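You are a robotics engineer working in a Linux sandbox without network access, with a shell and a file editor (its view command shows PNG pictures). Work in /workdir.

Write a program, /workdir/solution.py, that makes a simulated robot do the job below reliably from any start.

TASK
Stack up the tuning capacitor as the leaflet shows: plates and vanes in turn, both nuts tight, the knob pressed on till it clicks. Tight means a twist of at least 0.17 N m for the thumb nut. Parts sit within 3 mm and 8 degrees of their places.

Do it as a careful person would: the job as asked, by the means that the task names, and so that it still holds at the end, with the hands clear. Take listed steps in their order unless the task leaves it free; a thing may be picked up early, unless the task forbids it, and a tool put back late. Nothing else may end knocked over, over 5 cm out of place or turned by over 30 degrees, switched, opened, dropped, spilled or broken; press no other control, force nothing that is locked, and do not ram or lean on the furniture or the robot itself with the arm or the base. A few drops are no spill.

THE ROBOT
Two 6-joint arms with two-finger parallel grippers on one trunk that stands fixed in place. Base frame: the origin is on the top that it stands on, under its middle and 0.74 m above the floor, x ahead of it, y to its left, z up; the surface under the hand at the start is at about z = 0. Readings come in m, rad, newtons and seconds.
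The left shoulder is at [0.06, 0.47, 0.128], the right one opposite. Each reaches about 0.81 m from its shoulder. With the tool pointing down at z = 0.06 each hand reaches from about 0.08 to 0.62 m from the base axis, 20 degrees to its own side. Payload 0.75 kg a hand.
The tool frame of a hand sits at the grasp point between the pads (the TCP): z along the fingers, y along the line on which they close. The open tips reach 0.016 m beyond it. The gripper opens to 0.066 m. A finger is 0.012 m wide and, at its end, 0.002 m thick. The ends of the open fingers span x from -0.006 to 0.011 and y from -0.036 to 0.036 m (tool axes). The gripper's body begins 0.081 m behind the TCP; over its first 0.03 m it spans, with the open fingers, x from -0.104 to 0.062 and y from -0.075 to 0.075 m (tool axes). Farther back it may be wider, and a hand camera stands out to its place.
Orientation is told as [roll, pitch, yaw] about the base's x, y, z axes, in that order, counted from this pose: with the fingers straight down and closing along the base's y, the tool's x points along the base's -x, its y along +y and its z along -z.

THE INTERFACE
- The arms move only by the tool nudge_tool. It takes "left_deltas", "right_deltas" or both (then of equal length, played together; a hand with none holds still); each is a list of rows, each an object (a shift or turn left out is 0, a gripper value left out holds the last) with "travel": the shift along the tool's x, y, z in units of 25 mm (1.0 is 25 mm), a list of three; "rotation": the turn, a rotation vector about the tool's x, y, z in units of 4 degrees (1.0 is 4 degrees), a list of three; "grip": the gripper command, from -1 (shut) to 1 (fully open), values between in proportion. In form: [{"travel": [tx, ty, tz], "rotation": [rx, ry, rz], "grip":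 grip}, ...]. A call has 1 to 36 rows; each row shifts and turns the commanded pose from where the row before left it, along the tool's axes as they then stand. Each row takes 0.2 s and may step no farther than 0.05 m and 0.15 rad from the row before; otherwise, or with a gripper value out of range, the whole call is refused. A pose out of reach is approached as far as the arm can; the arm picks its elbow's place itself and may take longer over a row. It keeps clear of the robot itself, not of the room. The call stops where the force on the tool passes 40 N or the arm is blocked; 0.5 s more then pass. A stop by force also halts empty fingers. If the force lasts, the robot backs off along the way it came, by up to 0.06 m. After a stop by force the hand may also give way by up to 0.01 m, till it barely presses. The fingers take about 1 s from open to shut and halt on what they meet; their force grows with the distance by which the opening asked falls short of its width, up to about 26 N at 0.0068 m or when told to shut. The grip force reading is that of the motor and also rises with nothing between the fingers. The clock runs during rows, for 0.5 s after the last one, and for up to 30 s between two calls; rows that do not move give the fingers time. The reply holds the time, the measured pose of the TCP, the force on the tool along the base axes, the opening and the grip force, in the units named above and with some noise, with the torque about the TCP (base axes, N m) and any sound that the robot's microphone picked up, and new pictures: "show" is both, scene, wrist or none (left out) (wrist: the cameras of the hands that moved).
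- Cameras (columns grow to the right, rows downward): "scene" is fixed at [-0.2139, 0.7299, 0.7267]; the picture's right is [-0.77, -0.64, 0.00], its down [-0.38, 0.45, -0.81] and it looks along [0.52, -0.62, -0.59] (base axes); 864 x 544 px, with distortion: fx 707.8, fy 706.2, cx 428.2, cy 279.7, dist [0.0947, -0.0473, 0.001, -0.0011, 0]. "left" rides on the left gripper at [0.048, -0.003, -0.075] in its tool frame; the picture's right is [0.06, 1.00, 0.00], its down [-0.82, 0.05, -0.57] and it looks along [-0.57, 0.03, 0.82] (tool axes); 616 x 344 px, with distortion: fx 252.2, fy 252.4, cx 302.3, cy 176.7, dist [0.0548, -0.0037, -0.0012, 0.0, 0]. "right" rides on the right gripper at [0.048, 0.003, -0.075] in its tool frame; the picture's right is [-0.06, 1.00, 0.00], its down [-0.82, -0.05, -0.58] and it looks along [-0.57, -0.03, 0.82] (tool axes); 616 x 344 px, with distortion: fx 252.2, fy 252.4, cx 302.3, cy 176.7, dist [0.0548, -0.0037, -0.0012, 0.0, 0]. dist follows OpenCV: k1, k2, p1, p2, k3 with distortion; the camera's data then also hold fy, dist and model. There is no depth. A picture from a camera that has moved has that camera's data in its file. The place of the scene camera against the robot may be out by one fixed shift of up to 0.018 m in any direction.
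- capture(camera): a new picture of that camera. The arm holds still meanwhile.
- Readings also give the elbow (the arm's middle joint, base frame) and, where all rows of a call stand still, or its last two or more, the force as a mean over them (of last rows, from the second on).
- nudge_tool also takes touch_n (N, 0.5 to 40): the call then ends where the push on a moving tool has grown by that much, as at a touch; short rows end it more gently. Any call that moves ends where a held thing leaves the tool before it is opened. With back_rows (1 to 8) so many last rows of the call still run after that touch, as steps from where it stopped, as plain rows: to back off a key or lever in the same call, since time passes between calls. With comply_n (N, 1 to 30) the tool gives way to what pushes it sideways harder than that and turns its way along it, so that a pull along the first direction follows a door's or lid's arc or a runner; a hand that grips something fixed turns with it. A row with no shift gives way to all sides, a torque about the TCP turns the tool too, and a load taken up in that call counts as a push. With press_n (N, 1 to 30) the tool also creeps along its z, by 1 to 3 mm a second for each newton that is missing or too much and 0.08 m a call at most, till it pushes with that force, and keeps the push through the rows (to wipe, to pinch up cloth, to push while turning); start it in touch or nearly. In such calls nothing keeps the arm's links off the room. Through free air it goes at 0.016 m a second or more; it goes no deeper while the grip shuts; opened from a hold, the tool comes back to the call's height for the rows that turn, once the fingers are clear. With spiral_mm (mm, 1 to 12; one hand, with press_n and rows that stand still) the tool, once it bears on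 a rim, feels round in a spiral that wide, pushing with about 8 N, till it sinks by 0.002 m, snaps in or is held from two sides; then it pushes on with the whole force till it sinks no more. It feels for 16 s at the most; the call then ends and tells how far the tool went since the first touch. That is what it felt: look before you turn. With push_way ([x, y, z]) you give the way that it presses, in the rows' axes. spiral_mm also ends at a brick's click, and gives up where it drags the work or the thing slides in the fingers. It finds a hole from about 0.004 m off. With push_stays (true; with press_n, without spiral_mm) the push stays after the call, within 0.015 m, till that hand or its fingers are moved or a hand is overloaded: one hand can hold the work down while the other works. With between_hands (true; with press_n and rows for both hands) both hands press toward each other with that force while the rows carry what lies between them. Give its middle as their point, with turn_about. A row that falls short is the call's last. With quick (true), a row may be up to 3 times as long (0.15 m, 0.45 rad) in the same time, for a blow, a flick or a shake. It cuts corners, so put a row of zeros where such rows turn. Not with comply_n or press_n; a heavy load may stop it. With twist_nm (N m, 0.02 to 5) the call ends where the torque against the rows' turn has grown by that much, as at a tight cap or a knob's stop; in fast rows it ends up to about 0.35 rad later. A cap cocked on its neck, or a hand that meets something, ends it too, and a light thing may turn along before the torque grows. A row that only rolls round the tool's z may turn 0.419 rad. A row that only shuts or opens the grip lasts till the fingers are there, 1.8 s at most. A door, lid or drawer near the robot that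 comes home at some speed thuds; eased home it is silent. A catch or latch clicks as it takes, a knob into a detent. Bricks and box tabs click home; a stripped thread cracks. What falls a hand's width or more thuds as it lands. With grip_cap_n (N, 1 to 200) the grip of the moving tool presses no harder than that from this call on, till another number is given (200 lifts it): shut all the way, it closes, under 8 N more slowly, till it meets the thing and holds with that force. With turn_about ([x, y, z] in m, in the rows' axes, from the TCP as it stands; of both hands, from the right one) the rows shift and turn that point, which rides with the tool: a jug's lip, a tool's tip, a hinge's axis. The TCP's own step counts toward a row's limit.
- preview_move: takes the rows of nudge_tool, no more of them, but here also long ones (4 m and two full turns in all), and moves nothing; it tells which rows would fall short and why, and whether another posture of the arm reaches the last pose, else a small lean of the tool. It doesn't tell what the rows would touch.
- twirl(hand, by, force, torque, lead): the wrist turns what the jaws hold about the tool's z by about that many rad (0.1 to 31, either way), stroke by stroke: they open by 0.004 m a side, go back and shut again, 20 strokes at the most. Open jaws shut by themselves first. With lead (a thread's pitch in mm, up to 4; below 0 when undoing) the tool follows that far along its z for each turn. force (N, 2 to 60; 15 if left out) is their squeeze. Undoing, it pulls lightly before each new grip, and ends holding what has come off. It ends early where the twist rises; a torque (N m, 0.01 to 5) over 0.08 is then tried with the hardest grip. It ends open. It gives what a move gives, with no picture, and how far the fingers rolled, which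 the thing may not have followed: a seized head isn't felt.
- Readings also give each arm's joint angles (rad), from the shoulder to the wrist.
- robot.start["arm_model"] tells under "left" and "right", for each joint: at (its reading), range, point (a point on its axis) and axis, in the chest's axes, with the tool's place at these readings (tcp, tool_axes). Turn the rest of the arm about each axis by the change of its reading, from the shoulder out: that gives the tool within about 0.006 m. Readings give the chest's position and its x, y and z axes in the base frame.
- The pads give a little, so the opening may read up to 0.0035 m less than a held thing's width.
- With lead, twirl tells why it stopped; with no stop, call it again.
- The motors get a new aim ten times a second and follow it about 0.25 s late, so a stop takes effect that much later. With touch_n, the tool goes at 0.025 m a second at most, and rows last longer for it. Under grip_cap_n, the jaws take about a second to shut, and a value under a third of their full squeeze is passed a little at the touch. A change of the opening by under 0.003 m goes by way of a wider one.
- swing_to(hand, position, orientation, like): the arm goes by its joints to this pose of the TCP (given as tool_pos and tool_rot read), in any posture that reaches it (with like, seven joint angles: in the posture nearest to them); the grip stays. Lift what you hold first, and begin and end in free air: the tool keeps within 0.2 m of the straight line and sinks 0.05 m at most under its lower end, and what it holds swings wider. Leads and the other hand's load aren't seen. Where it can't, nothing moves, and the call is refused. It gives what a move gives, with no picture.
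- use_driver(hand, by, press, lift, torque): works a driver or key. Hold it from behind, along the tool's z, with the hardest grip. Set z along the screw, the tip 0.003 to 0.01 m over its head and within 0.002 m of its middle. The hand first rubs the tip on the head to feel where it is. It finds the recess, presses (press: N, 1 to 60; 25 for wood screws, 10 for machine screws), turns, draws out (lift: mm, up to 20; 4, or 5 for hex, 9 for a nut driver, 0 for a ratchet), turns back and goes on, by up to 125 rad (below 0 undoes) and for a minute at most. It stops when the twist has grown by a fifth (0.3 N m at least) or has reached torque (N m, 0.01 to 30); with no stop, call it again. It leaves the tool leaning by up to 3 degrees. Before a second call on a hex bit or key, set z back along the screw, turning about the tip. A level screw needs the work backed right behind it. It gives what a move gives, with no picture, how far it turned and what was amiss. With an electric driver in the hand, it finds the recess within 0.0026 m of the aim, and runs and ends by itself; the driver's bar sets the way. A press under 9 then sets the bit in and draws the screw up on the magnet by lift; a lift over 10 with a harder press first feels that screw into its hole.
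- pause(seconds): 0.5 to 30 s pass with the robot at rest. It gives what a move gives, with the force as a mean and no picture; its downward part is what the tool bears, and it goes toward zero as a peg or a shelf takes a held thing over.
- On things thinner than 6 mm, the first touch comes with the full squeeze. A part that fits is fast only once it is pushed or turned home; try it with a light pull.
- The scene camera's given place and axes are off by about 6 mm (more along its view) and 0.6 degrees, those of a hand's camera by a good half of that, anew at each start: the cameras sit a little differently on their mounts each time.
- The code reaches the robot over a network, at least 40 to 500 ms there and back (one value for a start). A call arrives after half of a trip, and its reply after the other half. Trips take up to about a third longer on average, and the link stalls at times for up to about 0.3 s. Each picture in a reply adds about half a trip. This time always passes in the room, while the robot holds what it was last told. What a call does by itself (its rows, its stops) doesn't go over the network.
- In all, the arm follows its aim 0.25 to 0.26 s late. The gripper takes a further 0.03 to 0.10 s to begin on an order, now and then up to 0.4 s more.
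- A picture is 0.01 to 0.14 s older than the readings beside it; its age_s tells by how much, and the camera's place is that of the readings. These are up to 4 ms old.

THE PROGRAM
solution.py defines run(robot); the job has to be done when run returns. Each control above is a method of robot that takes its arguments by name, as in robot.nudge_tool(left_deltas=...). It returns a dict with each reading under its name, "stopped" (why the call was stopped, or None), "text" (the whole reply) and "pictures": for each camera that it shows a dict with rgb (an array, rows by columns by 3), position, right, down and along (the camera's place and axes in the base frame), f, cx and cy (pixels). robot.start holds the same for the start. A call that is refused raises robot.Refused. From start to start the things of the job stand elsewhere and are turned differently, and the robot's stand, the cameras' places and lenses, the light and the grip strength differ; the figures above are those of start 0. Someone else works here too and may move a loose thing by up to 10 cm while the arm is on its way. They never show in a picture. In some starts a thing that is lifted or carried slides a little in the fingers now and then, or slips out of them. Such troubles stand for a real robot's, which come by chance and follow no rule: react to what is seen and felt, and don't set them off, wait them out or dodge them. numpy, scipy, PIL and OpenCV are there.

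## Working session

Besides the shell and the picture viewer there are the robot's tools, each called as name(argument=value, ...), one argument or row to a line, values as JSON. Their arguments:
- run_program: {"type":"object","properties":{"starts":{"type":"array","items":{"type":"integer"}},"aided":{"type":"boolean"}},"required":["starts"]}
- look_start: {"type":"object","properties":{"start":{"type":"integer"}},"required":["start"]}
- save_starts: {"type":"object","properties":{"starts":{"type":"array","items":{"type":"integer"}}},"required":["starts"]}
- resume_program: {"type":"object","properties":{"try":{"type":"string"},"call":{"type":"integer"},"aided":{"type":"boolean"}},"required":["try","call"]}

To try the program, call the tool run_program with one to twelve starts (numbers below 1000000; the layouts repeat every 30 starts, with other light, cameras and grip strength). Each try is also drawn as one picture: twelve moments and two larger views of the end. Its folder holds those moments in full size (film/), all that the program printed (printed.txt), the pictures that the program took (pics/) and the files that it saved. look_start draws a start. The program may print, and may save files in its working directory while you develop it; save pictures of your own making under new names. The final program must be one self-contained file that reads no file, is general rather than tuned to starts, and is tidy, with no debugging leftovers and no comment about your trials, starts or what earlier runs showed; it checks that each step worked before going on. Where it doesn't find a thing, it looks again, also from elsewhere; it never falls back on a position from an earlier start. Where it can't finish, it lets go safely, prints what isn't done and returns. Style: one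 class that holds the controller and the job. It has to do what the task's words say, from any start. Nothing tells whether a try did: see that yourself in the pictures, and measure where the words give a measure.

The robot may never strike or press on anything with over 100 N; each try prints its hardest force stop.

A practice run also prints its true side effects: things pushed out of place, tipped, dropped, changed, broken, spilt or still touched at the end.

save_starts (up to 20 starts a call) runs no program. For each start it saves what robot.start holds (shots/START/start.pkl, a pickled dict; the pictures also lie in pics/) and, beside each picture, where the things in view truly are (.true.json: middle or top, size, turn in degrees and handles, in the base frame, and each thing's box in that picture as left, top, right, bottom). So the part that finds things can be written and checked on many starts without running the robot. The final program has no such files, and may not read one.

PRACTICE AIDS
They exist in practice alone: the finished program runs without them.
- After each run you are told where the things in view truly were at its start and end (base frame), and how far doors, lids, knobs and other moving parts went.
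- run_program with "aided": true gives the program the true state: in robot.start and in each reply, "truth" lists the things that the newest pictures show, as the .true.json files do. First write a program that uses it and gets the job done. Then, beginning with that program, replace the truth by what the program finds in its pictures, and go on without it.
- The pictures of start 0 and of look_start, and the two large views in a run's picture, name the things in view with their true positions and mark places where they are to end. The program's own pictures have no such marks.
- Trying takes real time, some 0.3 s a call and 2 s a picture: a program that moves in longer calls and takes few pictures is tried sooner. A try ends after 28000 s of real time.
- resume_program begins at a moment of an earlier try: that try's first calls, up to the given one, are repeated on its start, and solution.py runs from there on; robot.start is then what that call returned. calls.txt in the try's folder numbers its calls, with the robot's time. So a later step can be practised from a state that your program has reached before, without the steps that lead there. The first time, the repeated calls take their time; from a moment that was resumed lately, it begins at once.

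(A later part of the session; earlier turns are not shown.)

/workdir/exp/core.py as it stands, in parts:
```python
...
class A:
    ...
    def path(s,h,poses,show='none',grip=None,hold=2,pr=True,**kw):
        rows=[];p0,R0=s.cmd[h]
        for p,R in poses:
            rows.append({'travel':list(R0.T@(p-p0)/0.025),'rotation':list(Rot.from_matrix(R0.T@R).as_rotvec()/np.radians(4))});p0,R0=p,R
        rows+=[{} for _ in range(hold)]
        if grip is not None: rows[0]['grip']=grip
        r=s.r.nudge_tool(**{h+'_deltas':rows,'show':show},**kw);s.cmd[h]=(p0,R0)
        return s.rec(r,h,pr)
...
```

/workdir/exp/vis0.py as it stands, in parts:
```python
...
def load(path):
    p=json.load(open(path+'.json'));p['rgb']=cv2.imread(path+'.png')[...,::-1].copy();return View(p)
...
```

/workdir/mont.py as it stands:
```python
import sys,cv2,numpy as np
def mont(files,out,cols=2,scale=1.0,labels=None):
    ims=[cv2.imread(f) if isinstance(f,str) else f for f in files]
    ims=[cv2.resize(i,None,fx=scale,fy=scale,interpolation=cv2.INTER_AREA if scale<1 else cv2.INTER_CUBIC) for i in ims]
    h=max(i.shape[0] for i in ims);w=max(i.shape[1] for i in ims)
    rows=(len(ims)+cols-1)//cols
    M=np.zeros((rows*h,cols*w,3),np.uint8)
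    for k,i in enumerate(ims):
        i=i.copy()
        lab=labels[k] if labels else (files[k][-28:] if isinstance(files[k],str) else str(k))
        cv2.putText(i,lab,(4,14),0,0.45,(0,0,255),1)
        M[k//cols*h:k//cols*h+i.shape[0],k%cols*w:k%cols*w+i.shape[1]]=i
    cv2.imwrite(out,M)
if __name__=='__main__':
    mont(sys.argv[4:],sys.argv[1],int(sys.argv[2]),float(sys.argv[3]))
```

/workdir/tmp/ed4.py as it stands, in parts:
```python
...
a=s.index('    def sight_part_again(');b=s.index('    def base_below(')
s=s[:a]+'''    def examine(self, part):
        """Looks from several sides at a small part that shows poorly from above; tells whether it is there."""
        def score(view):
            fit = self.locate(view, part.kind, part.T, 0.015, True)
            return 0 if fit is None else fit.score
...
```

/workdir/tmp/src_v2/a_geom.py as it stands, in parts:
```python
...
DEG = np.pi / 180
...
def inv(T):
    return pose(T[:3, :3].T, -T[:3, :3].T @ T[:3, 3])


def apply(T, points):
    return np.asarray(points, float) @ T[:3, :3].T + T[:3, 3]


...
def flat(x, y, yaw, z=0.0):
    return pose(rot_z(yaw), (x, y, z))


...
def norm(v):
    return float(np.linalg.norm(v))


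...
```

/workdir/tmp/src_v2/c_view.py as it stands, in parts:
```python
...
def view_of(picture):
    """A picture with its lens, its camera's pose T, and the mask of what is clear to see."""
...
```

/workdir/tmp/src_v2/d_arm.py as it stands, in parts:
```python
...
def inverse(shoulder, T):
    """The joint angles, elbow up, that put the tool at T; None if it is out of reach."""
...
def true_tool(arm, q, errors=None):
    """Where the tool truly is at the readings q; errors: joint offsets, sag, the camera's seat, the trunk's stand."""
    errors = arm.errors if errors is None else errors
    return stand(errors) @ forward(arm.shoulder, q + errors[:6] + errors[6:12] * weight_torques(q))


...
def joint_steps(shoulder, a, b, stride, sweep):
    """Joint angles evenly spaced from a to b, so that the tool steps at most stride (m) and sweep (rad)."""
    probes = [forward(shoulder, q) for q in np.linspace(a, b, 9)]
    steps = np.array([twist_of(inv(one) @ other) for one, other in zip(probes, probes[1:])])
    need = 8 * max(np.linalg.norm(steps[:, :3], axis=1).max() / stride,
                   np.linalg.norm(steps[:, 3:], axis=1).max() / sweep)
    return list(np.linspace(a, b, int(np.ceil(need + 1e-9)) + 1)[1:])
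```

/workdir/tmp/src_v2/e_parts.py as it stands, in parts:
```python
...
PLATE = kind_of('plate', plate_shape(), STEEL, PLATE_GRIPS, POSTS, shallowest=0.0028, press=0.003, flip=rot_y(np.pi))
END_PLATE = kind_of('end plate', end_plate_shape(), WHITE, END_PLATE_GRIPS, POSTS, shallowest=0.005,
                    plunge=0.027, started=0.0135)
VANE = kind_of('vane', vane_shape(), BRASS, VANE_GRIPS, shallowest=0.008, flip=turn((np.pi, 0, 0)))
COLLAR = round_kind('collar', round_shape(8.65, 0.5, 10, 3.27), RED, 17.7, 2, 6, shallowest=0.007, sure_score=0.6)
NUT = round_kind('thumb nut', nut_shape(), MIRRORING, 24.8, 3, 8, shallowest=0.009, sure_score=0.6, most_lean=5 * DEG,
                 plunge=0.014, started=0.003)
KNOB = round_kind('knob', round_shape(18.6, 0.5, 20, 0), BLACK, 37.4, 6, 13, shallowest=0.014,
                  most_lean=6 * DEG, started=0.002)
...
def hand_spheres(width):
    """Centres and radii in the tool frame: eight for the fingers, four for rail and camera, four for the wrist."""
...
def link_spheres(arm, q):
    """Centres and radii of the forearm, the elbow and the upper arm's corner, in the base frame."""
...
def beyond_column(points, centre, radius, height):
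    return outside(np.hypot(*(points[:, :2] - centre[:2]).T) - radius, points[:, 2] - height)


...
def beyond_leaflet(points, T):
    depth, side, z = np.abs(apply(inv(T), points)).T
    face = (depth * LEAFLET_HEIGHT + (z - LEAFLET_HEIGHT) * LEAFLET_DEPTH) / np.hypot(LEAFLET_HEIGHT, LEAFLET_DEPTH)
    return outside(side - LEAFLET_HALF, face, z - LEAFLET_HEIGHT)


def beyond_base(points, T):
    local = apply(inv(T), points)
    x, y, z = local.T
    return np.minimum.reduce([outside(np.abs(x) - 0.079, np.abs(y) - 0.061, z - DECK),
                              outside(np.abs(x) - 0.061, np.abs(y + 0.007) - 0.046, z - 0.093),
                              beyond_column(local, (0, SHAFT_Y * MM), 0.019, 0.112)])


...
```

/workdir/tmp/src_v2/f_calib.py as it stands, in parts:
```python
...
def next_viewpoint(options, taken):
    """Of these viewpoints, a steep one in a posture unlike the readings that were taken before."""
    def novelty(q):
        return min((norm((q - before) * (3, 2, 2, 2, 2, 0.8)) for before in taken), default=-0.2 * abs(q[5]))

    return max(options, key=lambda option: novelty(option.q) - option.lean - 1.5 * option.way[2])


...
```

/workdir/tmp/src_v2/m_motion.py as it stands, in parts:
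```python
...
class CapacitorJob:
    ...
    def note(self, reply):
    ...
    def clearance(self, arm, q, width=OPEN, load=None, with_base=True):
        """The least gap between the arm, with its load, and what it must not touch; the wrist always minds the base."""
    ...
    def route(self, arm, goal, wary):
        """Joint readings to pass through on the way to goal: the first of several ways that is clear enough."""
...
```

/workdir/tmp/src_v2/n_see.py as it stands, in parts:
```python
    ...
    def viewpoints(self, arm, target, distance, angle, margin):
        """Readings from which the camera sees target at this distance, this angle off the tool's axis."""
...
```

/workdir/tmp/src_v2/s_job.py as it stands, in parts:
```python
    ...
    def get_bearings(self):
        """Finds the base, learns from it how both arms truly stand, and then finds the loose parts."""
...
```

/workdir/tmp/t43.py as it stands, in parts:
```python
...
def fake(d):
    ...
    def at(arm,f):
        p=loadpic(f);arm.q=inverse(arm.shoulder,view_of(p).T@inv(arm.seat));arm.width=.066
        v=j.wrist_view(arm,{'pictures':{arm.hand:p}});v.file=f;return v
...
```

```bash
cd /workdir && P=runs/039_start3013/pics; python mont.py tmp/m1.png 3 0.8 $P/{219,221,225,231,233,237,239,241,246}_left.png; cat src/p_mount.py
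```

```text
    # ------------------------------------------------------------ putting parts on

    def thread(self, arm, step):
        """Gets the carried part started on its pins and gives its seat as this arm sees it; else puts it down."""
        load, kind = arm.load, step.kind
        rise, angle, base = step.mouth - step.seat[2, 3], None, None

        def tool_at(height):
            return seat @ shift(z=rise + height) @ inv(load.T)

        for attempt in range(7):
            mounting = self.mounting(arm, step, load.T, load.width)
            if mounting is None:
                break
            if attempt == 0:
                angle = mounting.angle
                seat = self.base @ step.seat @ pose(rot_z(angle))
                high = readings_for(arm, tool_at(0.03))
                if high is None:
                    high = readings_for(arm, tool_at(0.012)) - (0, 0.035, 0, 0, 0, 0)
                self.travel(arm, high, still=0)
            self.retreat(arm, tool_at(0.011), still=2, show='wrist')
            view = self.check_load(arm, 0.002)
            if view is None:
                return None
            below = self.base_below(view)
            if below is None and base is None:
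                below = self.base_beside(arm, tool_at(0.04))
                self.retreat(arm, tool_at(0.011))
            base = base if below is None else below
            if base is None and not self.base_fresh:
                self.put_down(arm, apply(self.base, list(itertools.product((-0.08, 0.08), (-0.08, 0.08), [0]))))
                self.find_base_again()
                return None
            seat = (self.base if base is None else base) @ step.seat @ pose(rot_z(angle))
            aside = shift(*(0.0009 * (attempt > 1) * rot_z(2.4 * attempt)[:, 0]))
            q = readings_for(arm, aside @ tool_at(0))
            if q is None:
                break
            dip = np.array([0, 1 / norm(tool_at(0)[:2, 3] - arm.shoulder[:2]), 0, 0, 0, 0])
            self.settle(arm, q - 0.006 * dip, apply(load.T, kind.holes), kind.aim_within / 2)
            before = load.T
            self.say('over', self.offsets(arm, seat @ shift(z=rise)))  #dbg
            self.send(arm, [arm.aim + kind.plunge * dip], stride=0.003, still=2, show='wrist')
            if self.check_load(arm, 0.002) is None:
                return None
            holes = apply(inv(seat @ shift(z=rise)) @ true_tool(arm, arm.q) @ load.T, kind.holes)
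            tipped = norm(np.cross(before[:3, 2], load.T[:3, 2]))
            self.say('plunged', self.offsets(arm, seat @ shift(z=rise)), tipped, self.reply[arm.hand + '_force'])  #dbg
            if holes[:, 2].max() < -kind.started and tipped < 0.06 + 0.06 * kind.round:
                return seat
            self.send(arm, [arm.aim - (kind.plunge + 0.018) * dip], stride=0.005, still=0)
        self.put_down(arm, taker=self.nearest_arm(step, arm))
        return None

    def nearest_arm(self, step, preferred):
        """The preferred arm if the seat of this step is well within its reach, else the nearer one."""
        def distance(arm):
            places = apply(self.base @ step.seat, step.kind.holes * 0.75)
            return np.linalg.norm(places[:, :2] - arm.shoulder[:2], axis=1).min()

        return preferred if distance(preferred) < 0.55 else min(self.arms, key=distance)

    def offsets(self, arm, T):  #dbg
        return (apply(inv(T) @ true_tool(arm, arm.q) @ arm.load.T, arm.load.kind.holes) - arm.load.kind.holes).ravel() * 1e3  #dbg

    def lower(self, arm, step, seat):
        """Lets a started part down to its seat, in stages; where it catches, it is eased up and turned a little."""
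        def height():
            return apply(inv(seat) @ true_tool(arm, arm.q) @ arm.load.T, step.kind.holes)[:, 2].mean()

        def go(a, b, yaw, **options):
            start, end = (seat @ flat(0, 0, yaw, z) @ inv(arm.load.T) for z in (a, b))
            if readings_for(arm, end) is None:
                start, end = (shift(z=z - a) @ true_tool(arm, arm.q) for z in (a, b))
            return self.slide(arm, start, end, step=0.006, **options)

        goals = [-0.002]
        square = SQUARE_TOP - step.seat[2, 3]
        if step.kind is VANE and square > 0.015 and height() > square - 0.005:
            goals.insert(0, square - 0.011)
        for goal in goals:
            for yaw in np.array([0, 0, 0.06, -0.06, 0.12, -0.12]) * (step.kind is VANE):
                go(height(), goal, yaw)
                self.say('lowered', goal, self.offsets(arm, seat), self.reply[arm.hand + '_force'])  #dbg
                if height() < max(goal, 0) + 0.0065 or step.kind is KNOB:
                    break
                go(height(), height() + 0.006, yaw, still=2)
                self.inspect_load(self.look(arm), 0.002)
        if step.kind is KNOB and not self.clicked():
            self.send(arm, [], still=8, press_n=11)

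    def widest_opening(self, T, width):
        pins = apply(self.base, PINS)
        return width + max((0.016, 0.012, 0.009),
                           key=lambda more: min(hand_gap(T, width + more, pins), 0.002) + more / 10)

    def release(self, arm):
        """Opens as wide as the pins allow and draws the hand up."""
        load, arm.load = arm.load, None
        if not arm.aim_known:
            self.swing(arm, arm.q)
        self.set_grip(arm, self.widest_opening(true_tool(arm, arm.q), load.width))
        self.rise(arm, SHAFT_TOP + 0.028, still=0)

    def on_pins(self, view, step):
        """The fit of a step's part on its pins, relative to its seat; None if nothing like it is there."""
        base, kind = self.base_below(view), step.kind
        seat = inv(view.T) @ (self.base if base is None else base) @ step.seat
        heights = np.arange(0, step.mouth + 0.004 - step.seat[2, 3], 0.003)
        fits = [fit_shape(view, kind.shape, seat @ shift(z=z), (0.0006, 0.0006, 0.003, 0.04, 0.04, 0.05), (3, 2, 1.5))
                for z in heights]
        if kind is VANE:
            fits += [fit_shape(view, kind.shape, seat @ flat(0, 0, yaw, z), (0.0006, 0.0006, 0.003, 0.04, 0.04, 0.1))
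                     for yaw in (-0.3, -0.15, 0.15, 0.3)
                     for z in heights[np.abs(heights + step.seat[2, 3] - SQUARE_TOP) < 0.006]]
        fit = max(fits, key=lambda fit: fit.score)
        self.say('SEAT', kind.name, fit.score, fit.count, twist_of(inv(seat) @ fit.T) * 1e3, colour_merit(view, kind, view.T @ fit.T), [round(f.score, 2) for f in fits])  #dbg
        T = inv(seat) @ fit.T
        weak = fit.score < (0.45 if kind.round else 0.57 if T[2, 3] > -0.002 else 0.7) or fit.count < 20
        if weak or colour_merit(view, kind, view.T @ fit.T) < 0.4 - 1.6 * fit.score:
            return None
        home = (apply(T, kind.holes)[:, 2].max() < (0.0045 if kind.round else 0.0028) and tilt_of(T) < 0.11
                and (kind.round or abs(yaw_of(T)) < 0.11))
        return Record(T=T, score=fit.score, home=home)

    def check_seat(self, arm, step):
        """How a step's part sits on its pins: as the hand over it sees it, and from other sides if that is unclear."""
        seen = [self.on_pins(self.look(arm, grip=OPEN), step)]
        if seen[0] is None or seen[0].score < 0.6 or not seen[0].home:
            seen += [self.on_pins(view, step) for view in self.look_around(apply(self.base, step.seat[:3, 3]), 0.19, 2)]
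        return max((fit for fit in seen if fit is not None), key=lambda fit: fit.score, default=None)

    def reseat(self, arm, step, held, seen):
        """Takes hold again of a part that hangs on its pins, in the grip that it came in, and lowers it anew."""
        goal = self.base @ step.seat @ seen.T @ inv(held.T)
        above = shift(z=SHAFT_TOP + 0.028 + TIP - goal[2, 3]) @ goal
        if readings_for(arm, goal) is None or readings_for(arm, above) is None:
            return
        self.make_way(arm)
        self.travel(arm, readings_for(arm, above), grip=self.widest_opening(goal, held.width))
        self.slide(arm, above, goal, step=0.007)
        self.set_grip(arm, 0)
        arm.load = held
        if abs(arm.width - held.width) < 0.004 and self.inspect_load(self.look(arm), 0.004):
            self.lower(arm, step, self.base @ step.seat @ pose(rot_z(yaw_of(seen.T) * step.kind.round)))
        self.release(arm)

    # ------------------------------------------------------------ the nuts and the knob

    def astride(self, arm, step, height, heading=None, seat=None):
        """Readings with the hand upright over a step's seat, its tips at height; heading counts from the base's x."""
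        seat = self.base @ step.seat if seat is None else seat
        poses = [seat @ pose(rot_z(a) @ DOWN, (0, 0, height + TIP)) @ shift(x=-0.002 * (heading is not None))
                 for a in (np.arange(6) if heading is None else (heading, heading + np.pi))]
        readings = [q for q in (readings_for(arm, T) for T in poses) if q is not None]
        return min(readings, key=lambda q: abs(q[5]) - 20 * min(self.clearance(arm, q, ASTRIDE, None, False), 0.02),
                   default=None)

    def twist(self, arm, to, torque, step, **options):
        """Shuts the fingers on a nut and rolls them to this angle; tells whether the twist grew by torque."""
        self.roll(arm, to, 0, step, twist_nm=torque, **options, **self.dbg_show)
        return 'torque' in (self.reply['stopped'] or '')

    def regrip(self, arm, q):
        """Lets go of a nut, centres the open hand on it and only then rolls to the readings q."""
        self.set_grip(arm, ASTRIDE)
        self.swing(arm, arm.q)
        self.move(arm, [np.r_[q[:5], arm.q[5]] - (0, 0.008, 0, 0, 0, 0), q - (0, 0.008, 0, 0, 0, 0), q], stride=0.03)

    def stands_fast(self, arm, q):
        """Whether a nut withstands a slow twist of nearly as much as the fingers can pass on by friction."""
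        self.regrip(arm, q)
        self.set_grip(arm, 0)
        fast = self.twist(arm, arm.aim[5] + 0.7, SLIP_LEVER * arm.strength, 0.08)
        self.say('fast', fast, arm.q[5] - q[5], arm.strength, self.reply[arm.hand + '_wrist_torque'], self.nut_truth(self.step))  #dbg
        return fast and arm.width > 0.02

    def run_down(self, arm, q, turns):
        """Spins a nut down its post for these turns, and on till it stands fast; tells whether it does."""
        def room_to_roll(side):
            for angle in np.arange(0.25, 2.76, 0.25):
                if self.clearance(arm, np.r_[q[:5], side * angle], ASTRIDE, None, False) <= 0.005:
                    return angle - 0.25
            return 2.75

        low, high, done = room_to_roll(-1), room_to_roll(1), 0.0
        for _ in range(int(4 + 7 * (turns + 3) / max(low + high, 1))):
            off = norm((true_tool(arm, arm.q) - true_tool(arm, q))[:3, 3])
            if off > 0.0025 or not arm.aim_known:
                self.set_grip(arm, ASTRIDE)
                if not arm.aim_known:
                    self.swing(arm, arm.q)
                self.move(arm, [np.r_[q[:5], arm.q[5]]], stride=0.004)
            self.roll(arm, -low, ASTRIDE)
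            free = done + (low + high) / (2 * np.pi) < turns
            stiff = self.twist(arm, high, 0.25 if free else SLIP_LEVER * arm.strength, 0.4)
            done += (arm.q[5] + low) / (2 * np.pi)
            self.say('stroke', done, off * 1e3, arm.width, self.reply[arm.hand + '_wrist_torque'], self.reply[arm.hand + '_grasp_force'], self.nut_truth(self.step))  #dbg
            if arm.width < 0.02:
                return False
            if done > turns + 1.4 * (not stiff):
                if self.stands_fast(arm, np.r_[q[:5], np.clip(arm.q[5], -low, max(-low, high - 0.7))]):
                    return True
                if done > turns + 3:
                    break
        return False

    def twist_tight(self, arm, q):
        """Twists a seated nut on in short strokes, with the fingertips pressing the stack together."""
        for stroke in range(3):
            self.regrip(arm, q)
            self.set_grip(arm, 0.03)
            self.send(arm, [], still=8, press_n=6)
            stiff = self.twist(arm, arm.aim[5] + 1.0, 0.27, 0.12, press_n=6)
            self.say('twist', not stiff, arm.q[5] - q[5], arm.width, self.reply[arm.hand + '_wrist_torque'], self.nut_truth(self.step))  #dbg
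            if stiff and stroke > 0:
                break

    def tighten(self, arm, step, seat, turns=5.6):
        """Screws down the nut that the hand is at, and lets go of it; tells whether it is tight."""
        arm.load, tight = None, False
        self.step = step  #dbg
        over, across = self.astride(arm, step, 0.005, seat=seat), self.astride(arm, step, 0.004, 0.7, seat)
        if over is not None and across is not None:
            self.run_down(arm, over, turns)
            if arm.width > 0.02:
                self.twist_tight(arm, across)
                tight = self.stands_fast(arm, across)
        self.set_grip(arm, ASTRIDE)
        self.rise(arm, SHAFT_TOP + 0.028, still=0)
        return tight

    def retighten(self, arm, step, turns):
        """Goes back to a nut that is on its post and screws it further down; tells whether it is tight."""
        above, over = (self.astride(arm, step, height) for height in (0.045, 0.005))
        if above is None or over is None:
            return False
        self.make_way(arm)
        base = self.base_below(self.look(arm, above, grip=ASTRIDE))
        return self.tighten(arm, step, (self.base if base is None else base) @ step.seat, turns)

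    def clicked(self):
        return max(self.sounds.rfind('snap'), self.sounds.rfind('click')) > self.sounds.rfind('pop')

    def press_knob(self, arm, step):
        """Pushes the knob on with the shut fingers, harder each time, till it clicks."""
        above, onto = (self.astride(arm, step, height, 0.0) for height in (0.05, 0.03))
        if above is None or onto is None:
            return
        self.make_way(arm)
        self.travel(arm, above, grip=0.008)
        self.move(arm, [onto], stride=0.006)
        for force in (10, 18, 28):
            self.send(arm, [], still=10, press_n=force)
            if self.clicked():
                break
        self.rise(arm, SHAFT_TOP + 0.03, still=0)
```

View /workdir/tmp/m1.png

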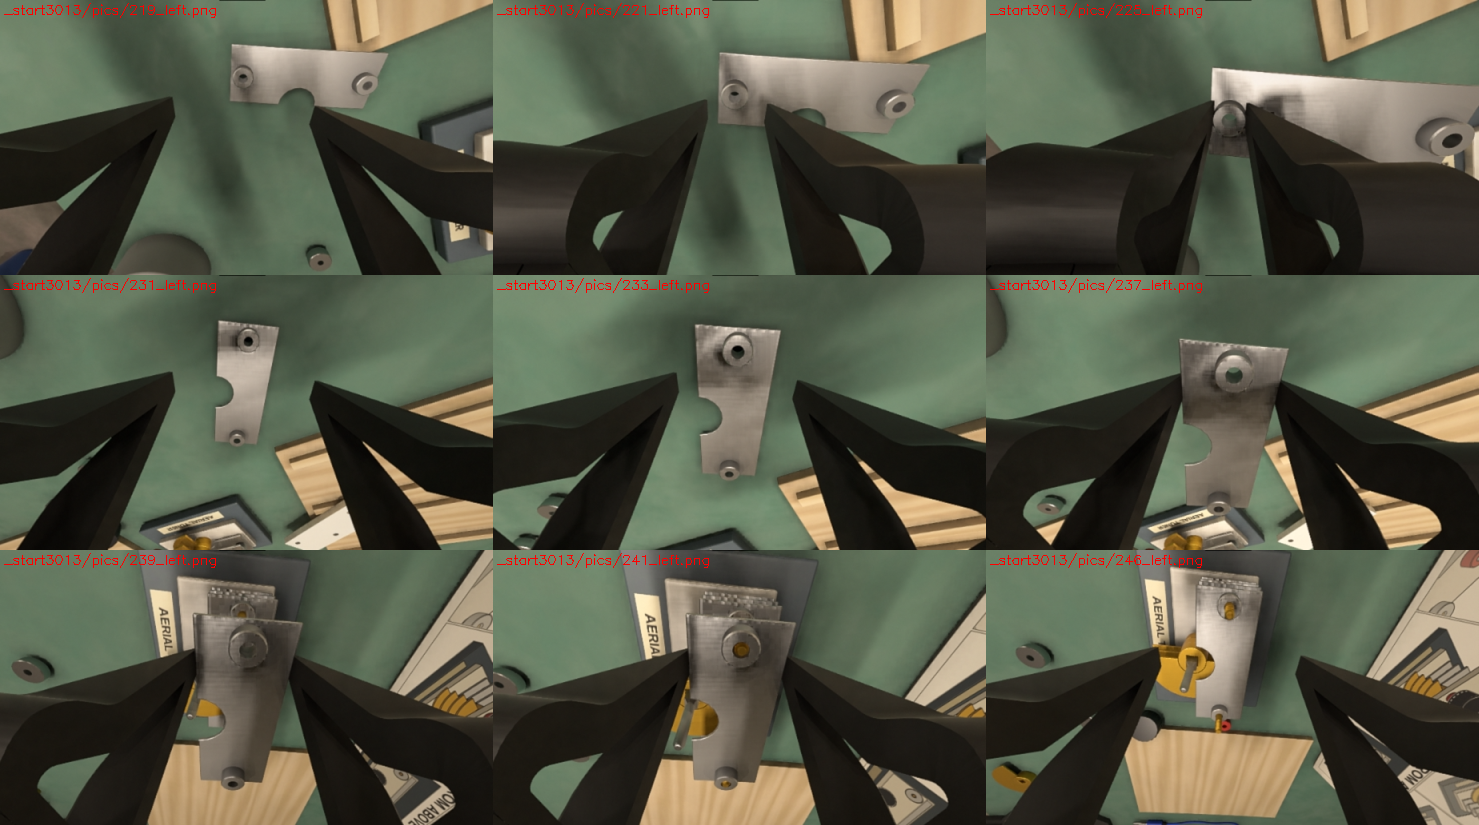

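```bash
cd /workdir && P=runs/039_start3013/pics; python mont.py tmp/m1.png 3 0.7 $P/{248,249,251,252,254,256,257,259,262}_right.png; sed -n 205,224p runs/039_start3013/calls.txt | tr '\n' ';'; cat > tmp/t45.py <<'E'
exec(open('tmp/t43.py').read())
d='039_start3013';j=fake(d);j.find_parts=lambda V,l:None;j.clear_map=lambda:None;j.get_bearings()
print('walls',j.back_wall,j.side_wall);a=j.arms[1];print(a.errors[:6]/DEG,a.errors[18:])
for n in (209,248,249,251,252,254,256,257,259,262,267):
    v=j.at(a,f'runs/{d}/pics/{n}_right');T=true_tool(a,a.q);L=link_spheres(a,a.q)
    print(n,a.q.round(2),T[:3,3],round(j.clearance(a,a.q),3),L[0,:3],L[-1,:3])
E
python tmp/t45.py
```

```text
205 562.4 s nudge_tool;206 564.7 s nudge_tool;207 566.2 s nudge_tool;208 570.0 s nudge_tool;209 574.9 s nudge_tool;210 579.5 s nudge_tool;211 580.4 s swing_to;212 581.8 s nudge_tool;213 583.2 s nudge_tool;214 584.2 s swing_to;215 585.8 s nudge_tool;216 586.7 s swing_to;217 588.2 s nudge_tool;218 589.5 s nudge_tool;219 591.3 s swing_to;220 595.0 s nudge_tool;221 595.7 s preview_move;222 597.8 s nudge_tool;223 600.1 s nudge_tool;224 602.4 s nudge_tool;walls 0.738 -0.6449999999999999
[-0.413  -0.0009  0.0988 -1.2502  2.368  -0.3707] [-0.0005  0.0043  0.0039]
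209 [1.02 0.66 0.86 0.   1.61 1.01] [ 0.3395 -0.0257  0.1428] 0.011 [ 0.1819 -0.273   0.3277] [ 0.1572 -0.3129  0.3644]
248 [ 1.61 -0.23  1.92  0.01  1.76 -0.  ] [ 0.0549 -0.2495  0.2127] 0.058 [ 0.0603 -0.479   0.4337] [ 0.0623 -0.537   0.4204]
249 [-0.63 -0.44  2.22 -0.2   1.7  -1.54] [ 0.1523 -0.5926  0.1865] -0.013 [-0.0001 -0.4255  0.4246] [-0.0433 -0.3934  0.399 ]
251 [-0.61 -0.4   2.17 -0.17  1.7  -1.56] [ 0.1689 -0.5929  0.1893] -0.013 [ 0.009  -0.4335  0.4274] [-0.0356 -0.4016  0.404 ]
252 [-0.61 -0.4   2.17 -0.17  1.7  -1.56] [ 0.1684 -0.5928  0.1891] -0.013 [ 0.0088 -0.4333  0.4273] [-0.0357 -0.4014  0.4039]
254 [-0.68 -0.43  2.19 -0.15  1.71 -1.66] [ 0.1571 -0.5912  0.1896] -0.013 [ 0.0044 -0.4248  0.4253] [-0.0376 -0.3907  0.4004]
256 [-0.65 -0.39  2.14 -0.1   1.72 -1.63] [ 0.175  -0.5893  0.1922] -0.014 [ 0.013  -0.4337  0.428 ] [-0.0305 -0.4     0.4053]
257 [-0.65 -0.39  2.14 -0.1   1.72 -1.63] [ 0.1748 -0.5892  0.1921] -0.014 [ 0.0129 -0.4336  0.428 ] [-0.0306 -0.3999  0.4053]
259 [ 1.4  -0.32  2.39  0.2   1.16 -0.56] [ 0.062  -0.2667  0.0949] 0.033 [ 0.0536 -0.5061  0.4317] [ 0.0438 -0.5618  0.4131]
262 [ 1.66 -0.36  2.58  0.01  0.86 -0.22] [ 0.0461 -0.2775  0.0527] 0.019 [ 0.064  -0.5205  0.4296] [ 0.0685 -0.5761  0.4085]
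267 [ 1.66 -0.38  2.58  0.02  0.88 -0.23] [ 0.0445 -0.2791  0.0575] 0.013 [ 0.0648 -0.5267  0.4285] [ 0.0695 -0.5817  0.4063]
```

View /workdir/tmp/m1.png

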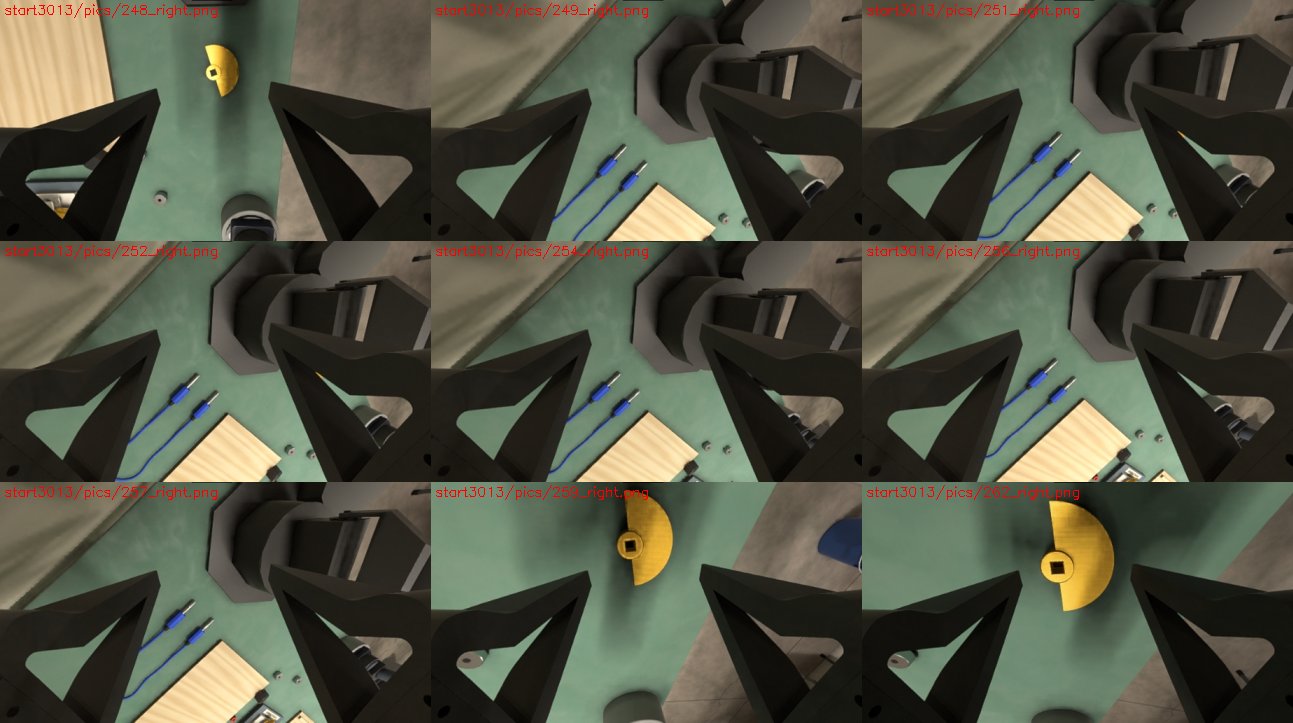

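```bash
cd /workdir; grep -H 'TIGHT' runs/02[6-9]_*/trace.txt runs/03*/trace.txt | sed 's/runs.//;s/.trace.txt//' | cut -c1-150 | head -50; grep -n -A8 'def next_viewpoint' src/*.py; cat >> tmp/t45.py <<'E'
j.at(a,f'runs/{d}/pics/248_right')
CapacitorJob.say=lambda s,*a: print(*a)
opts=j.viewpoints(a,np.array([.05,-.29,0]),.3,18*DEG,.02);taken=[]
print(len(opts),np.sort([o.q[0] for o in opts]).round(1))
for k in range(3):
    taken.append(next_viewpoint(opts,taken).q);print(taken[-1].round(2),true_tool(a,taken[-1])[:3,3]);j.route(a,taken[-1],False)
E
python tmp/t45.py | tail -n +14
```

```text
026_start18:215 766s TIGHT ROUTE 0.0220 (0.0040 0.0167 0.0214 -0.0027 -0.0027 -0.0027 -0.0367)
026_start20:16 58s TIGHT ROUTE 0.0220 (0.0048 0.0047 0.0132 -0.0454 0.0126 0.0126 0.0052)
027_start1:264 784s TIGHT ROUTE 0.0129 (-0.0513 -0.0507 -0.0345 -0.0161 0.0022 0.0022 0.0030)
027_start1:266 795s TIGHT ROUTE 0.0220 (0.0077 0.0060 -0.0056 0.0060 0.0082 0.0060 0.0060)
027_start20:16 57s TIGHT ROUTE 0.0220 (0.0049 0.0048 0.0162 -0.0450 0.0155 0.0155 0.0052)
028_start51:273 847s TIGHT ROUTE 0.0220 (0.0086 -0.0074 0.0115 0.0101 0.0029 0.0029 0.0115)
028_start51:283 887s TIGHT ROUTE 0.0145 (0.0105 0.0125 -0.0312 0.0125 -0.0308 -0.0312 -0.0312)
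028_start59:18 56s TIGHT ROUTE 0.0220 (-0.0063 -0.0062 0.0118 0.0013 0.0188 0.0188 0.0188)
028_start59:231 776s TIGHT ROUTE 0.0183 (0.0126 0.0178 0.0178 0.0178 0.0098 0.0178 0.0178)
029_start149:21 77s TIGHT ROUTE 0.0195 (-0.0117 -0.0126 -0.0042 -0.0211 -0.0060 -0.0060 -0.0060)
029_start149:23 89s TIGHT ROUTE 0.0197 (0.0032 -0.0103 -0.0058 -0.0042 -0.0058 -0.0058 -0.0058)
029_start149:71 277s TIGHT ROUTE 0.0169 (-0.0091 -0.0091 -0.0067 -0.0087 -0.0049 -0.0049 -0.0096)
030_start200:124 419s TIGHT ROUTE 0.0217 (0.0087 0.0060 0.0203 0.0158 0.0169 0.0160 0.0160)
030_start206:25 96s TIGHT ROUTE 0.0220 (-0.0177 -0.0146 0.0053 0.0098 0.0162 0.0162 0.0162)
030_start206:27 108s TIGHT ROUTE 0.0200 (-0.0011 -0.0009 0.0180 0.0020 0.0180 0.0180 0.0180)
030_start227:295 1005s TIGHT ROUTE -0.0052 (-0.0427 -0.0332 -0.0255 -0.0337 -0.0269 -0.0255 -0.0255)
030_start229:207 759s TIGHT ROUTE 0.0185 (0.0014 0.0172 0.0172 0.0172 0.0117 0.0172 0.0172)
031_start309:26 103s TIGHT ROUTE 0.0220 (-0.0048 -0.0082 0.0214 -0.0235 0.0087 0.0087 0.0022)
032_start339:26 98s TIGHT ROUTE 0.0220 (-0.0056 -0.0090 0.0212 -0.0241 0.0093 0.0093 0.0028)
032_start359:21 72s TIGHT ROUTE 0.0210 (-0.0118 -0.0124 -0.0024 -0.0221 -0.0063 -0.0063 -0.0063)
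032_start359:23 82s TIGHT ROUTE 0.0205 (0.0055 -0.0085 -0.0073 -0.0031 -0.0073 -0.0073 -0.0073)
032_start359:82 293s TIGHT ROUTE 0.0171 (-0.0082 -0.0082 -0.0069 -0.0080 -0.0054 -0.0054 -0.0091)
src/f_calib.py:46:def next_viewpoint(options, taken):
src/f_calib.py-47-    """Of these viewpoints, a steep one in a posture unlike the readings that were taken before."""
src/f_calib.py-48-    def novelty(q):
src/f_calib.py-49-        return min((norm((q - before) * (3, 2, 2, 2, 2, 0.8)) for before in taken), default=-0.2 * abs(q[5]))
src/f_calib.py-50-
src/f_calib.py-51-    return max(options, key=lambda option: novelty(option.q) - option.lean - 1.5 * option.way[2])
src/f_calib.py-52-
src/f_calib.py-53-
src/f_calib.py-54-def mask_fingers(view, seat, width):
50 [-2.8 -2.5 -0.6 -0.2 -0.1  0.3  0.4  0.5  0.9  0.9  1.   1.2  1.2  1.2  1.2  1.2  1.2  1.3  1.4  1.4  1.4  1.4  1.5  1.5  1.5  1.5  1.6  1.6  1.7  1.7  1.7  1.8  1.8  1.9  1.9  1.9  1.9  2.   2.
  2.1  2.1  2.1  2.1  2.1  2.3  2.4  2.4  2.4  2.6  2.8]
[ 1.63 -0.26  1.95  0.02  1.76 -0.  ] [ 0.052  -0.2594  0.213 ]
[-2.81 -0.59  2.52 -0.46  1.64 -2.72] [-0.0447 -0.4088  0.1524]
TIGHT ROUTE 0.021367858182617005 [np.float64(-0.06474650995493378), np.float64(-0.06396579286533019), np.float64(-0.08962870876330661), np.float64(-0.20840284401555106), np.float64(-0.2282966721004903), np.float64(-0.2282966721004903), np.float64(-0.2662662070919396)]
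[-0.58 -0.58  2.61  0.5   1.84  1.28] [ 0.1298 -0.4117  0.1585]
TIGHT ROUTE 0.022000000000000002 [np.float64(0.016897209751093843), np.float64(0.021963148274547935), np.float64(0.0053663794397558265), np.float64(-0.11954813384556837), np.float64(-0.11954813384556837), np.float64(-0.11954813384556837), np.float64(-0.12295169976964757)]
```

```bash
cd /workdir && cat > tmp/t46.py <<'E'
# re-plan all logged tight routes
exec(open('tmp/v.py').read())
import re
CapacitorJob.say=lambda s,*a: None
KN={k.name:k for k in (PLATE,VANE,END_PLATE,COLLAR,NUT,KNOB)}
def cases():
  for f in sorted(glob.glob('runs/02[6-9]_*/trace.txt')+glob.glob('runs/03*/trace.txt')):
    tx=open(f).read().splitlines();d=os.path.dirname(f)
    for l in tx:
        if ' map ' in l: M=[float(x) for x in re.findall(r'-?\d+\.\d+',l)]
        if 'TIGHT' in l:
            L=pickle.load(open(d+'/log.pkl','rb'));i=int(l.split()[0]);n=int(d.split('start')[1])
            class R: start=pickle.load(open(f'shots/{n%30}/start.pkl','rb'))
            j=CapacitorJob(R);j.back_wall,j.side_wall=M[:2];j.leaflet=flat(M[-6],M[-5],M[-1]);st=L[i+1]['state'];j.base=st['base']
            k=i
            while 'left_tool_pos' not in L[k]: k-=1
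            j.note(L[k]);A=[a.q for a in j.arms];j.note(L[i+1]);B=[a.q for a in j.arms]
            h=int(norm(A[1]-B[1])>norm(A[0]-B[0]));a=j.arms[h];a.errors=st['errors'][a.hand]
            if L[i+1]['t']-L[k]['t']>7.5 and 'show' not in L[i+1]['args']: j.note(L[i+2])
            b=a.q;j.note(L[k]);ld=st['load'][a.hand];a.load=ld and Record(kind=KN[ld[0]],T=ld[1])
            yield f'{d[5:]}:{i}',j,a,b
def why(j,a,q):
    H=hand_spheres(max(a.width,.03));S=np.vstack([np.c_[apply(true_tool(a,q),H[:,:3]),H[:,3]],link_spheres(a,q)]);P=S[:,:3]
    G=dict(back=j.back_wall-P[:,0],side=P[:,1]-j.side_wall,mast=beyond_column(P,(0,0),.04,2),leaf=beyond_leaflet(P,j.leaflet),base=beyond_base(P,j.base))
    k=min(G,key=lambda k:(G[k]-S[:,3]).min());return k,int((G[k]-S[:,3]).argmin()),round(float((G[k]-S[:,3]).min()),3)
if 't46' in sys.argv[0]:
  for name,j,a,b in cases():
    t=time.process_time();way=j.route(a,b,False);t=time.process_time()-t;way=getattr(way,'stops',way);stops=[a.q,*way]
    q=min((q for x,y in zip(stops,stops[1:]) for q in joint_steps(a.shoulder,x,y,.025,.2)),key=lambda q:j.clearance(a,q,max(a.width,.03),a.load))
    print(name,a.hand[0],a.load and a.load.kind.name,a.q.round(1),b.round(1),len(way),round(j.clearance(a,q,max(a.width,.03),a.load),3),why(j,a,q),f'{t:.1f}s')
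E
python tmp/t46.py
```

```text
026_start18:215 r None [ 1.5 -0.5  2.6 -1.1  1.1 -2.5] [-0.4 -0.5  2.6  1.1  1.1  2.5] 4 0.021 ('side', 20, 0.021) 0.2s
026_start20:16 r None [1.4 0.7 0.7 0.  1.7 1.7] [ 1.6  0.1  2.1 -1.3  0.5 -2.7] 4 0.012 ('side', 20, 0.012) 0.2s
027_start1:264 l None [-1.8  0.   1.9 -0.   1.2  0.3] [-1.8  0.   1.9 -0.   1.2  0.3] 1 0.006 ('mast', 12, 0.006) 0.0s
027_start1:266 l None [-2.1 -0.5  2.8  1.7  0.2  2.5] [-3.1 -0.7  2.4  0.2  1.4  2.3] 1 0.05 ('mast', 0, 0.196) 0.0s
027_start20:16 r None [1.4 0.7 0.7 0.  1.7 1.7] [ 1.6  0.1  2.1 -1.3  0.5 -2.7] 4 0.012 ('side', 20, 0.012) 0.2s
028_start51:273 r None [ 2.1 -0.4  2.5 -1.2  1.  -2.5] [ 0.4 -0.4  2.5  1.1  1.   2.5] 4 0.012 ('side', 20, 0.012) 0.2s
028_start51:283 l collar [-1.5  0.8  0.7  0.1  1.5  0.1] [-1.1  0.6  1.   0.1  1.4  0.1] 3 0.01 ('base', 0, 0.01) 0.0s
028_start59:18 r None [1.4 0.7 0.8 0.  1.7 1.7] [ 1.4  0.   1.9  0.1  0.6 -2.8] 3 0.022 ('side', 20, 0.022) 0.1s
028_start59:231 l None [-1.   0.   2.3 -0.9  0.6  2.2] [-0.7  0.3  1.   0.   1.9 -2.9] 3 0.018 ('base', 4, 0.018) 0.1s
029_start149:21 r None [1.4 0.7 0.7 0.1 1.7 2.7] [ 1.6 -0.1  2.3 -1.3  0.4 -0.3] 4 -0.001 ('side', 20, -0.001) 0.1s
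029_start149:23 r None [ 1.6 -0.1  2.3 -1.3  0.4 -0.3] [ 0.2 -0.3  1.7 -0.   1.7 -0.3] 1 0.006 ('side', 20, 0.006) 0.1s
029_start149:71 l None [-1.6  0.   2.1  0.8  0.6  0.9] [-1.7  0.   2.1  0.9  0.6 -2.5] 3 -0.005 ('mast', 12, -0.005) 0.1s
030_start200:124 r None [1.3 0.6 0.9 0.1 1.6 0.6] [ 1.5  0.   2.2 -1.3  0.4 -0.3] 4 0.02 ('mast', 12, 0.02) 0.1s
030_start206:25 l None [-1.2  0.1  2.1 -1.3  0.4 -0.3] [-1.4  0.5  1.2 -0.   1.2  2.9] 3 0.017 ('mast', 10, 0.017) 0.1s
030_start206:27 l None [-1.4  0.5  1.2 -0.   1.2  2.9] [-1.2  0.2  1.7 -0.6  0.8 -2.9] 3 0.018 ('mast', 10, 0.018) 0.2s
030_start227:295 r vane [ 1.5  0.6  1.3  0.1  0.5 -0.2] [ 1.5  0.5  1.8 -0.   1.6  0. ] 3 -0.034 ('mast', 10, -0.034) 0.0s
030_start229:207 r None [ 1.7 -0.3  2.4 -1.2  0.8 -2.6] [ 0.7  0.1  2.2  1.   0.5 -1.6] 3 0.015 ('base', 0, 0.015) 0.1s
031_start309:26 l None [-1.4  0.5  1.1 -0.   1.6 -0.6] [-1.6  0.   2.2  1.3  0.5  0.9] 4 0.022 ('mast', 12, 0.022) 0.1s
032_start339:26 l None [-1.4  0.5  1.  -0.   1.6 -0.6] [-1.6  0.   2.2  1.3  0.5  0.9] 4 0.021 ('mast', 12, 0.021) 0.1s
032_start359:21 r None [1.4 0.7 0.8 0.1 1.7 2.8] [ 1.6 -0.1  2.3 -1.3  0.4 -0.3] 4 -0.004 ('side', 20, -0.004) 0.1s
032_start359:23 r None [ 1.6 -0.1  2.3 -1.3  0.4 -0.3] [ 0.2 -0.3  1.7 -0.   1.7 -0.3] 1 0.006 ('side', 20, 0.006) 0.1s
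032_start359:82 l None [-1.6  0.   2.1  0.8  0.6  0.9] [-1.7  0.   2.1  0.9  0.6 -2.5] 3 -0.005 ('mast', 12, -0.005) 0.1s
```

```bash
cd /workdir && cat > tmp/t47.py <<'E'
# RUN: lowest modelled clearances at all picture poses + unusual waist angles
exec(open('tmp/t43.py').read())
for d in sys.argv[1:]:
    j=fake(d);j.find_parts=lambda V,l:None;j.clear_map=lambda:None;j.get_bearings();out=[]
    for a in j.arms:
        for f in j.F[a.hand]:
            p=json.load(open(f+'.json'));p['rgb']=np.zeros((8,8,3));q=inverse(a.shoulder,view_of(p).T@inv(a.seat))
            out.append((round(float(j.clearance(a,q,.03,None,False)),3),os.path.basename(f),round(float(q[0]),1)))
    print(d,sorted(out)[:3])
E
python tmp/t47.py 039_start3016 039_start3017; for s in 3016 3017; do echo; awk '{printf "%s%s ", $1,substr($4,1,1)}' runs/039_start$s/calls.txt | tr ' ' '\n' | grep -v n | head -28 | tr '\n' ' '; echo; ls runs/039_start$s/pics/*.png | xargs -n1 basename | sed 's/_left.png/L/;s/_right.png/R/' | sed -n 24,75p | tr '\n' ' '; done
```

```text
039_start3016 [(0.004, '238_right', 1.4), (0.007, '246_right', 1.3), (0.007, '573_right', 1.3)]
039_start3017 [(0.027, '293_left', -1.5), (0.029, '295_left', -1.5), (0.031, '160_left', -0.4)]

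3s 5s 35p 58s 70p 86p 90p 108p 115s 118p 125p 136p 153p 173p 184p 201p 221p 242p 261p 280p 298p 343s 348s 354s 360s 366s 371s 375p 
047L 050R 052R 058R 082L 084L 087R 090R 093L 095L 099L 102L 104L 109L 111R 114R 116R 118R 123R 125R 128R 134R 136L 139L 148L 150L 155L 157L 162L 167L 170L 174L 176L 180L 184L 186R 188R 194R 196R 200R 206R 208L 210L 214L 220L 222L 226L 228L 232L 236L 238R 240R 
3s 5s 33p 50p 70p 77p 84s 87p 89p 107p 128p 139p 145s 152p 188p 214p 233p 252p 269p 287p 323s 328s 334s 340s 345s 349p 389s 394s 
044L 046L 049L 054L 057L 060L 065L 068R 070R 075R 078R 084R 090R 092L 094L 100L 102L 107L 111L 114L 116L 121L 123L 128L 132L 135R 137R 142R 145R 150R 156R 158L 160L 165L 170L 173L 177L 185L 187L 192L 194L 202L 204L 211L 213L 217L 222L 224R 226R 232R 235R 240R 
```

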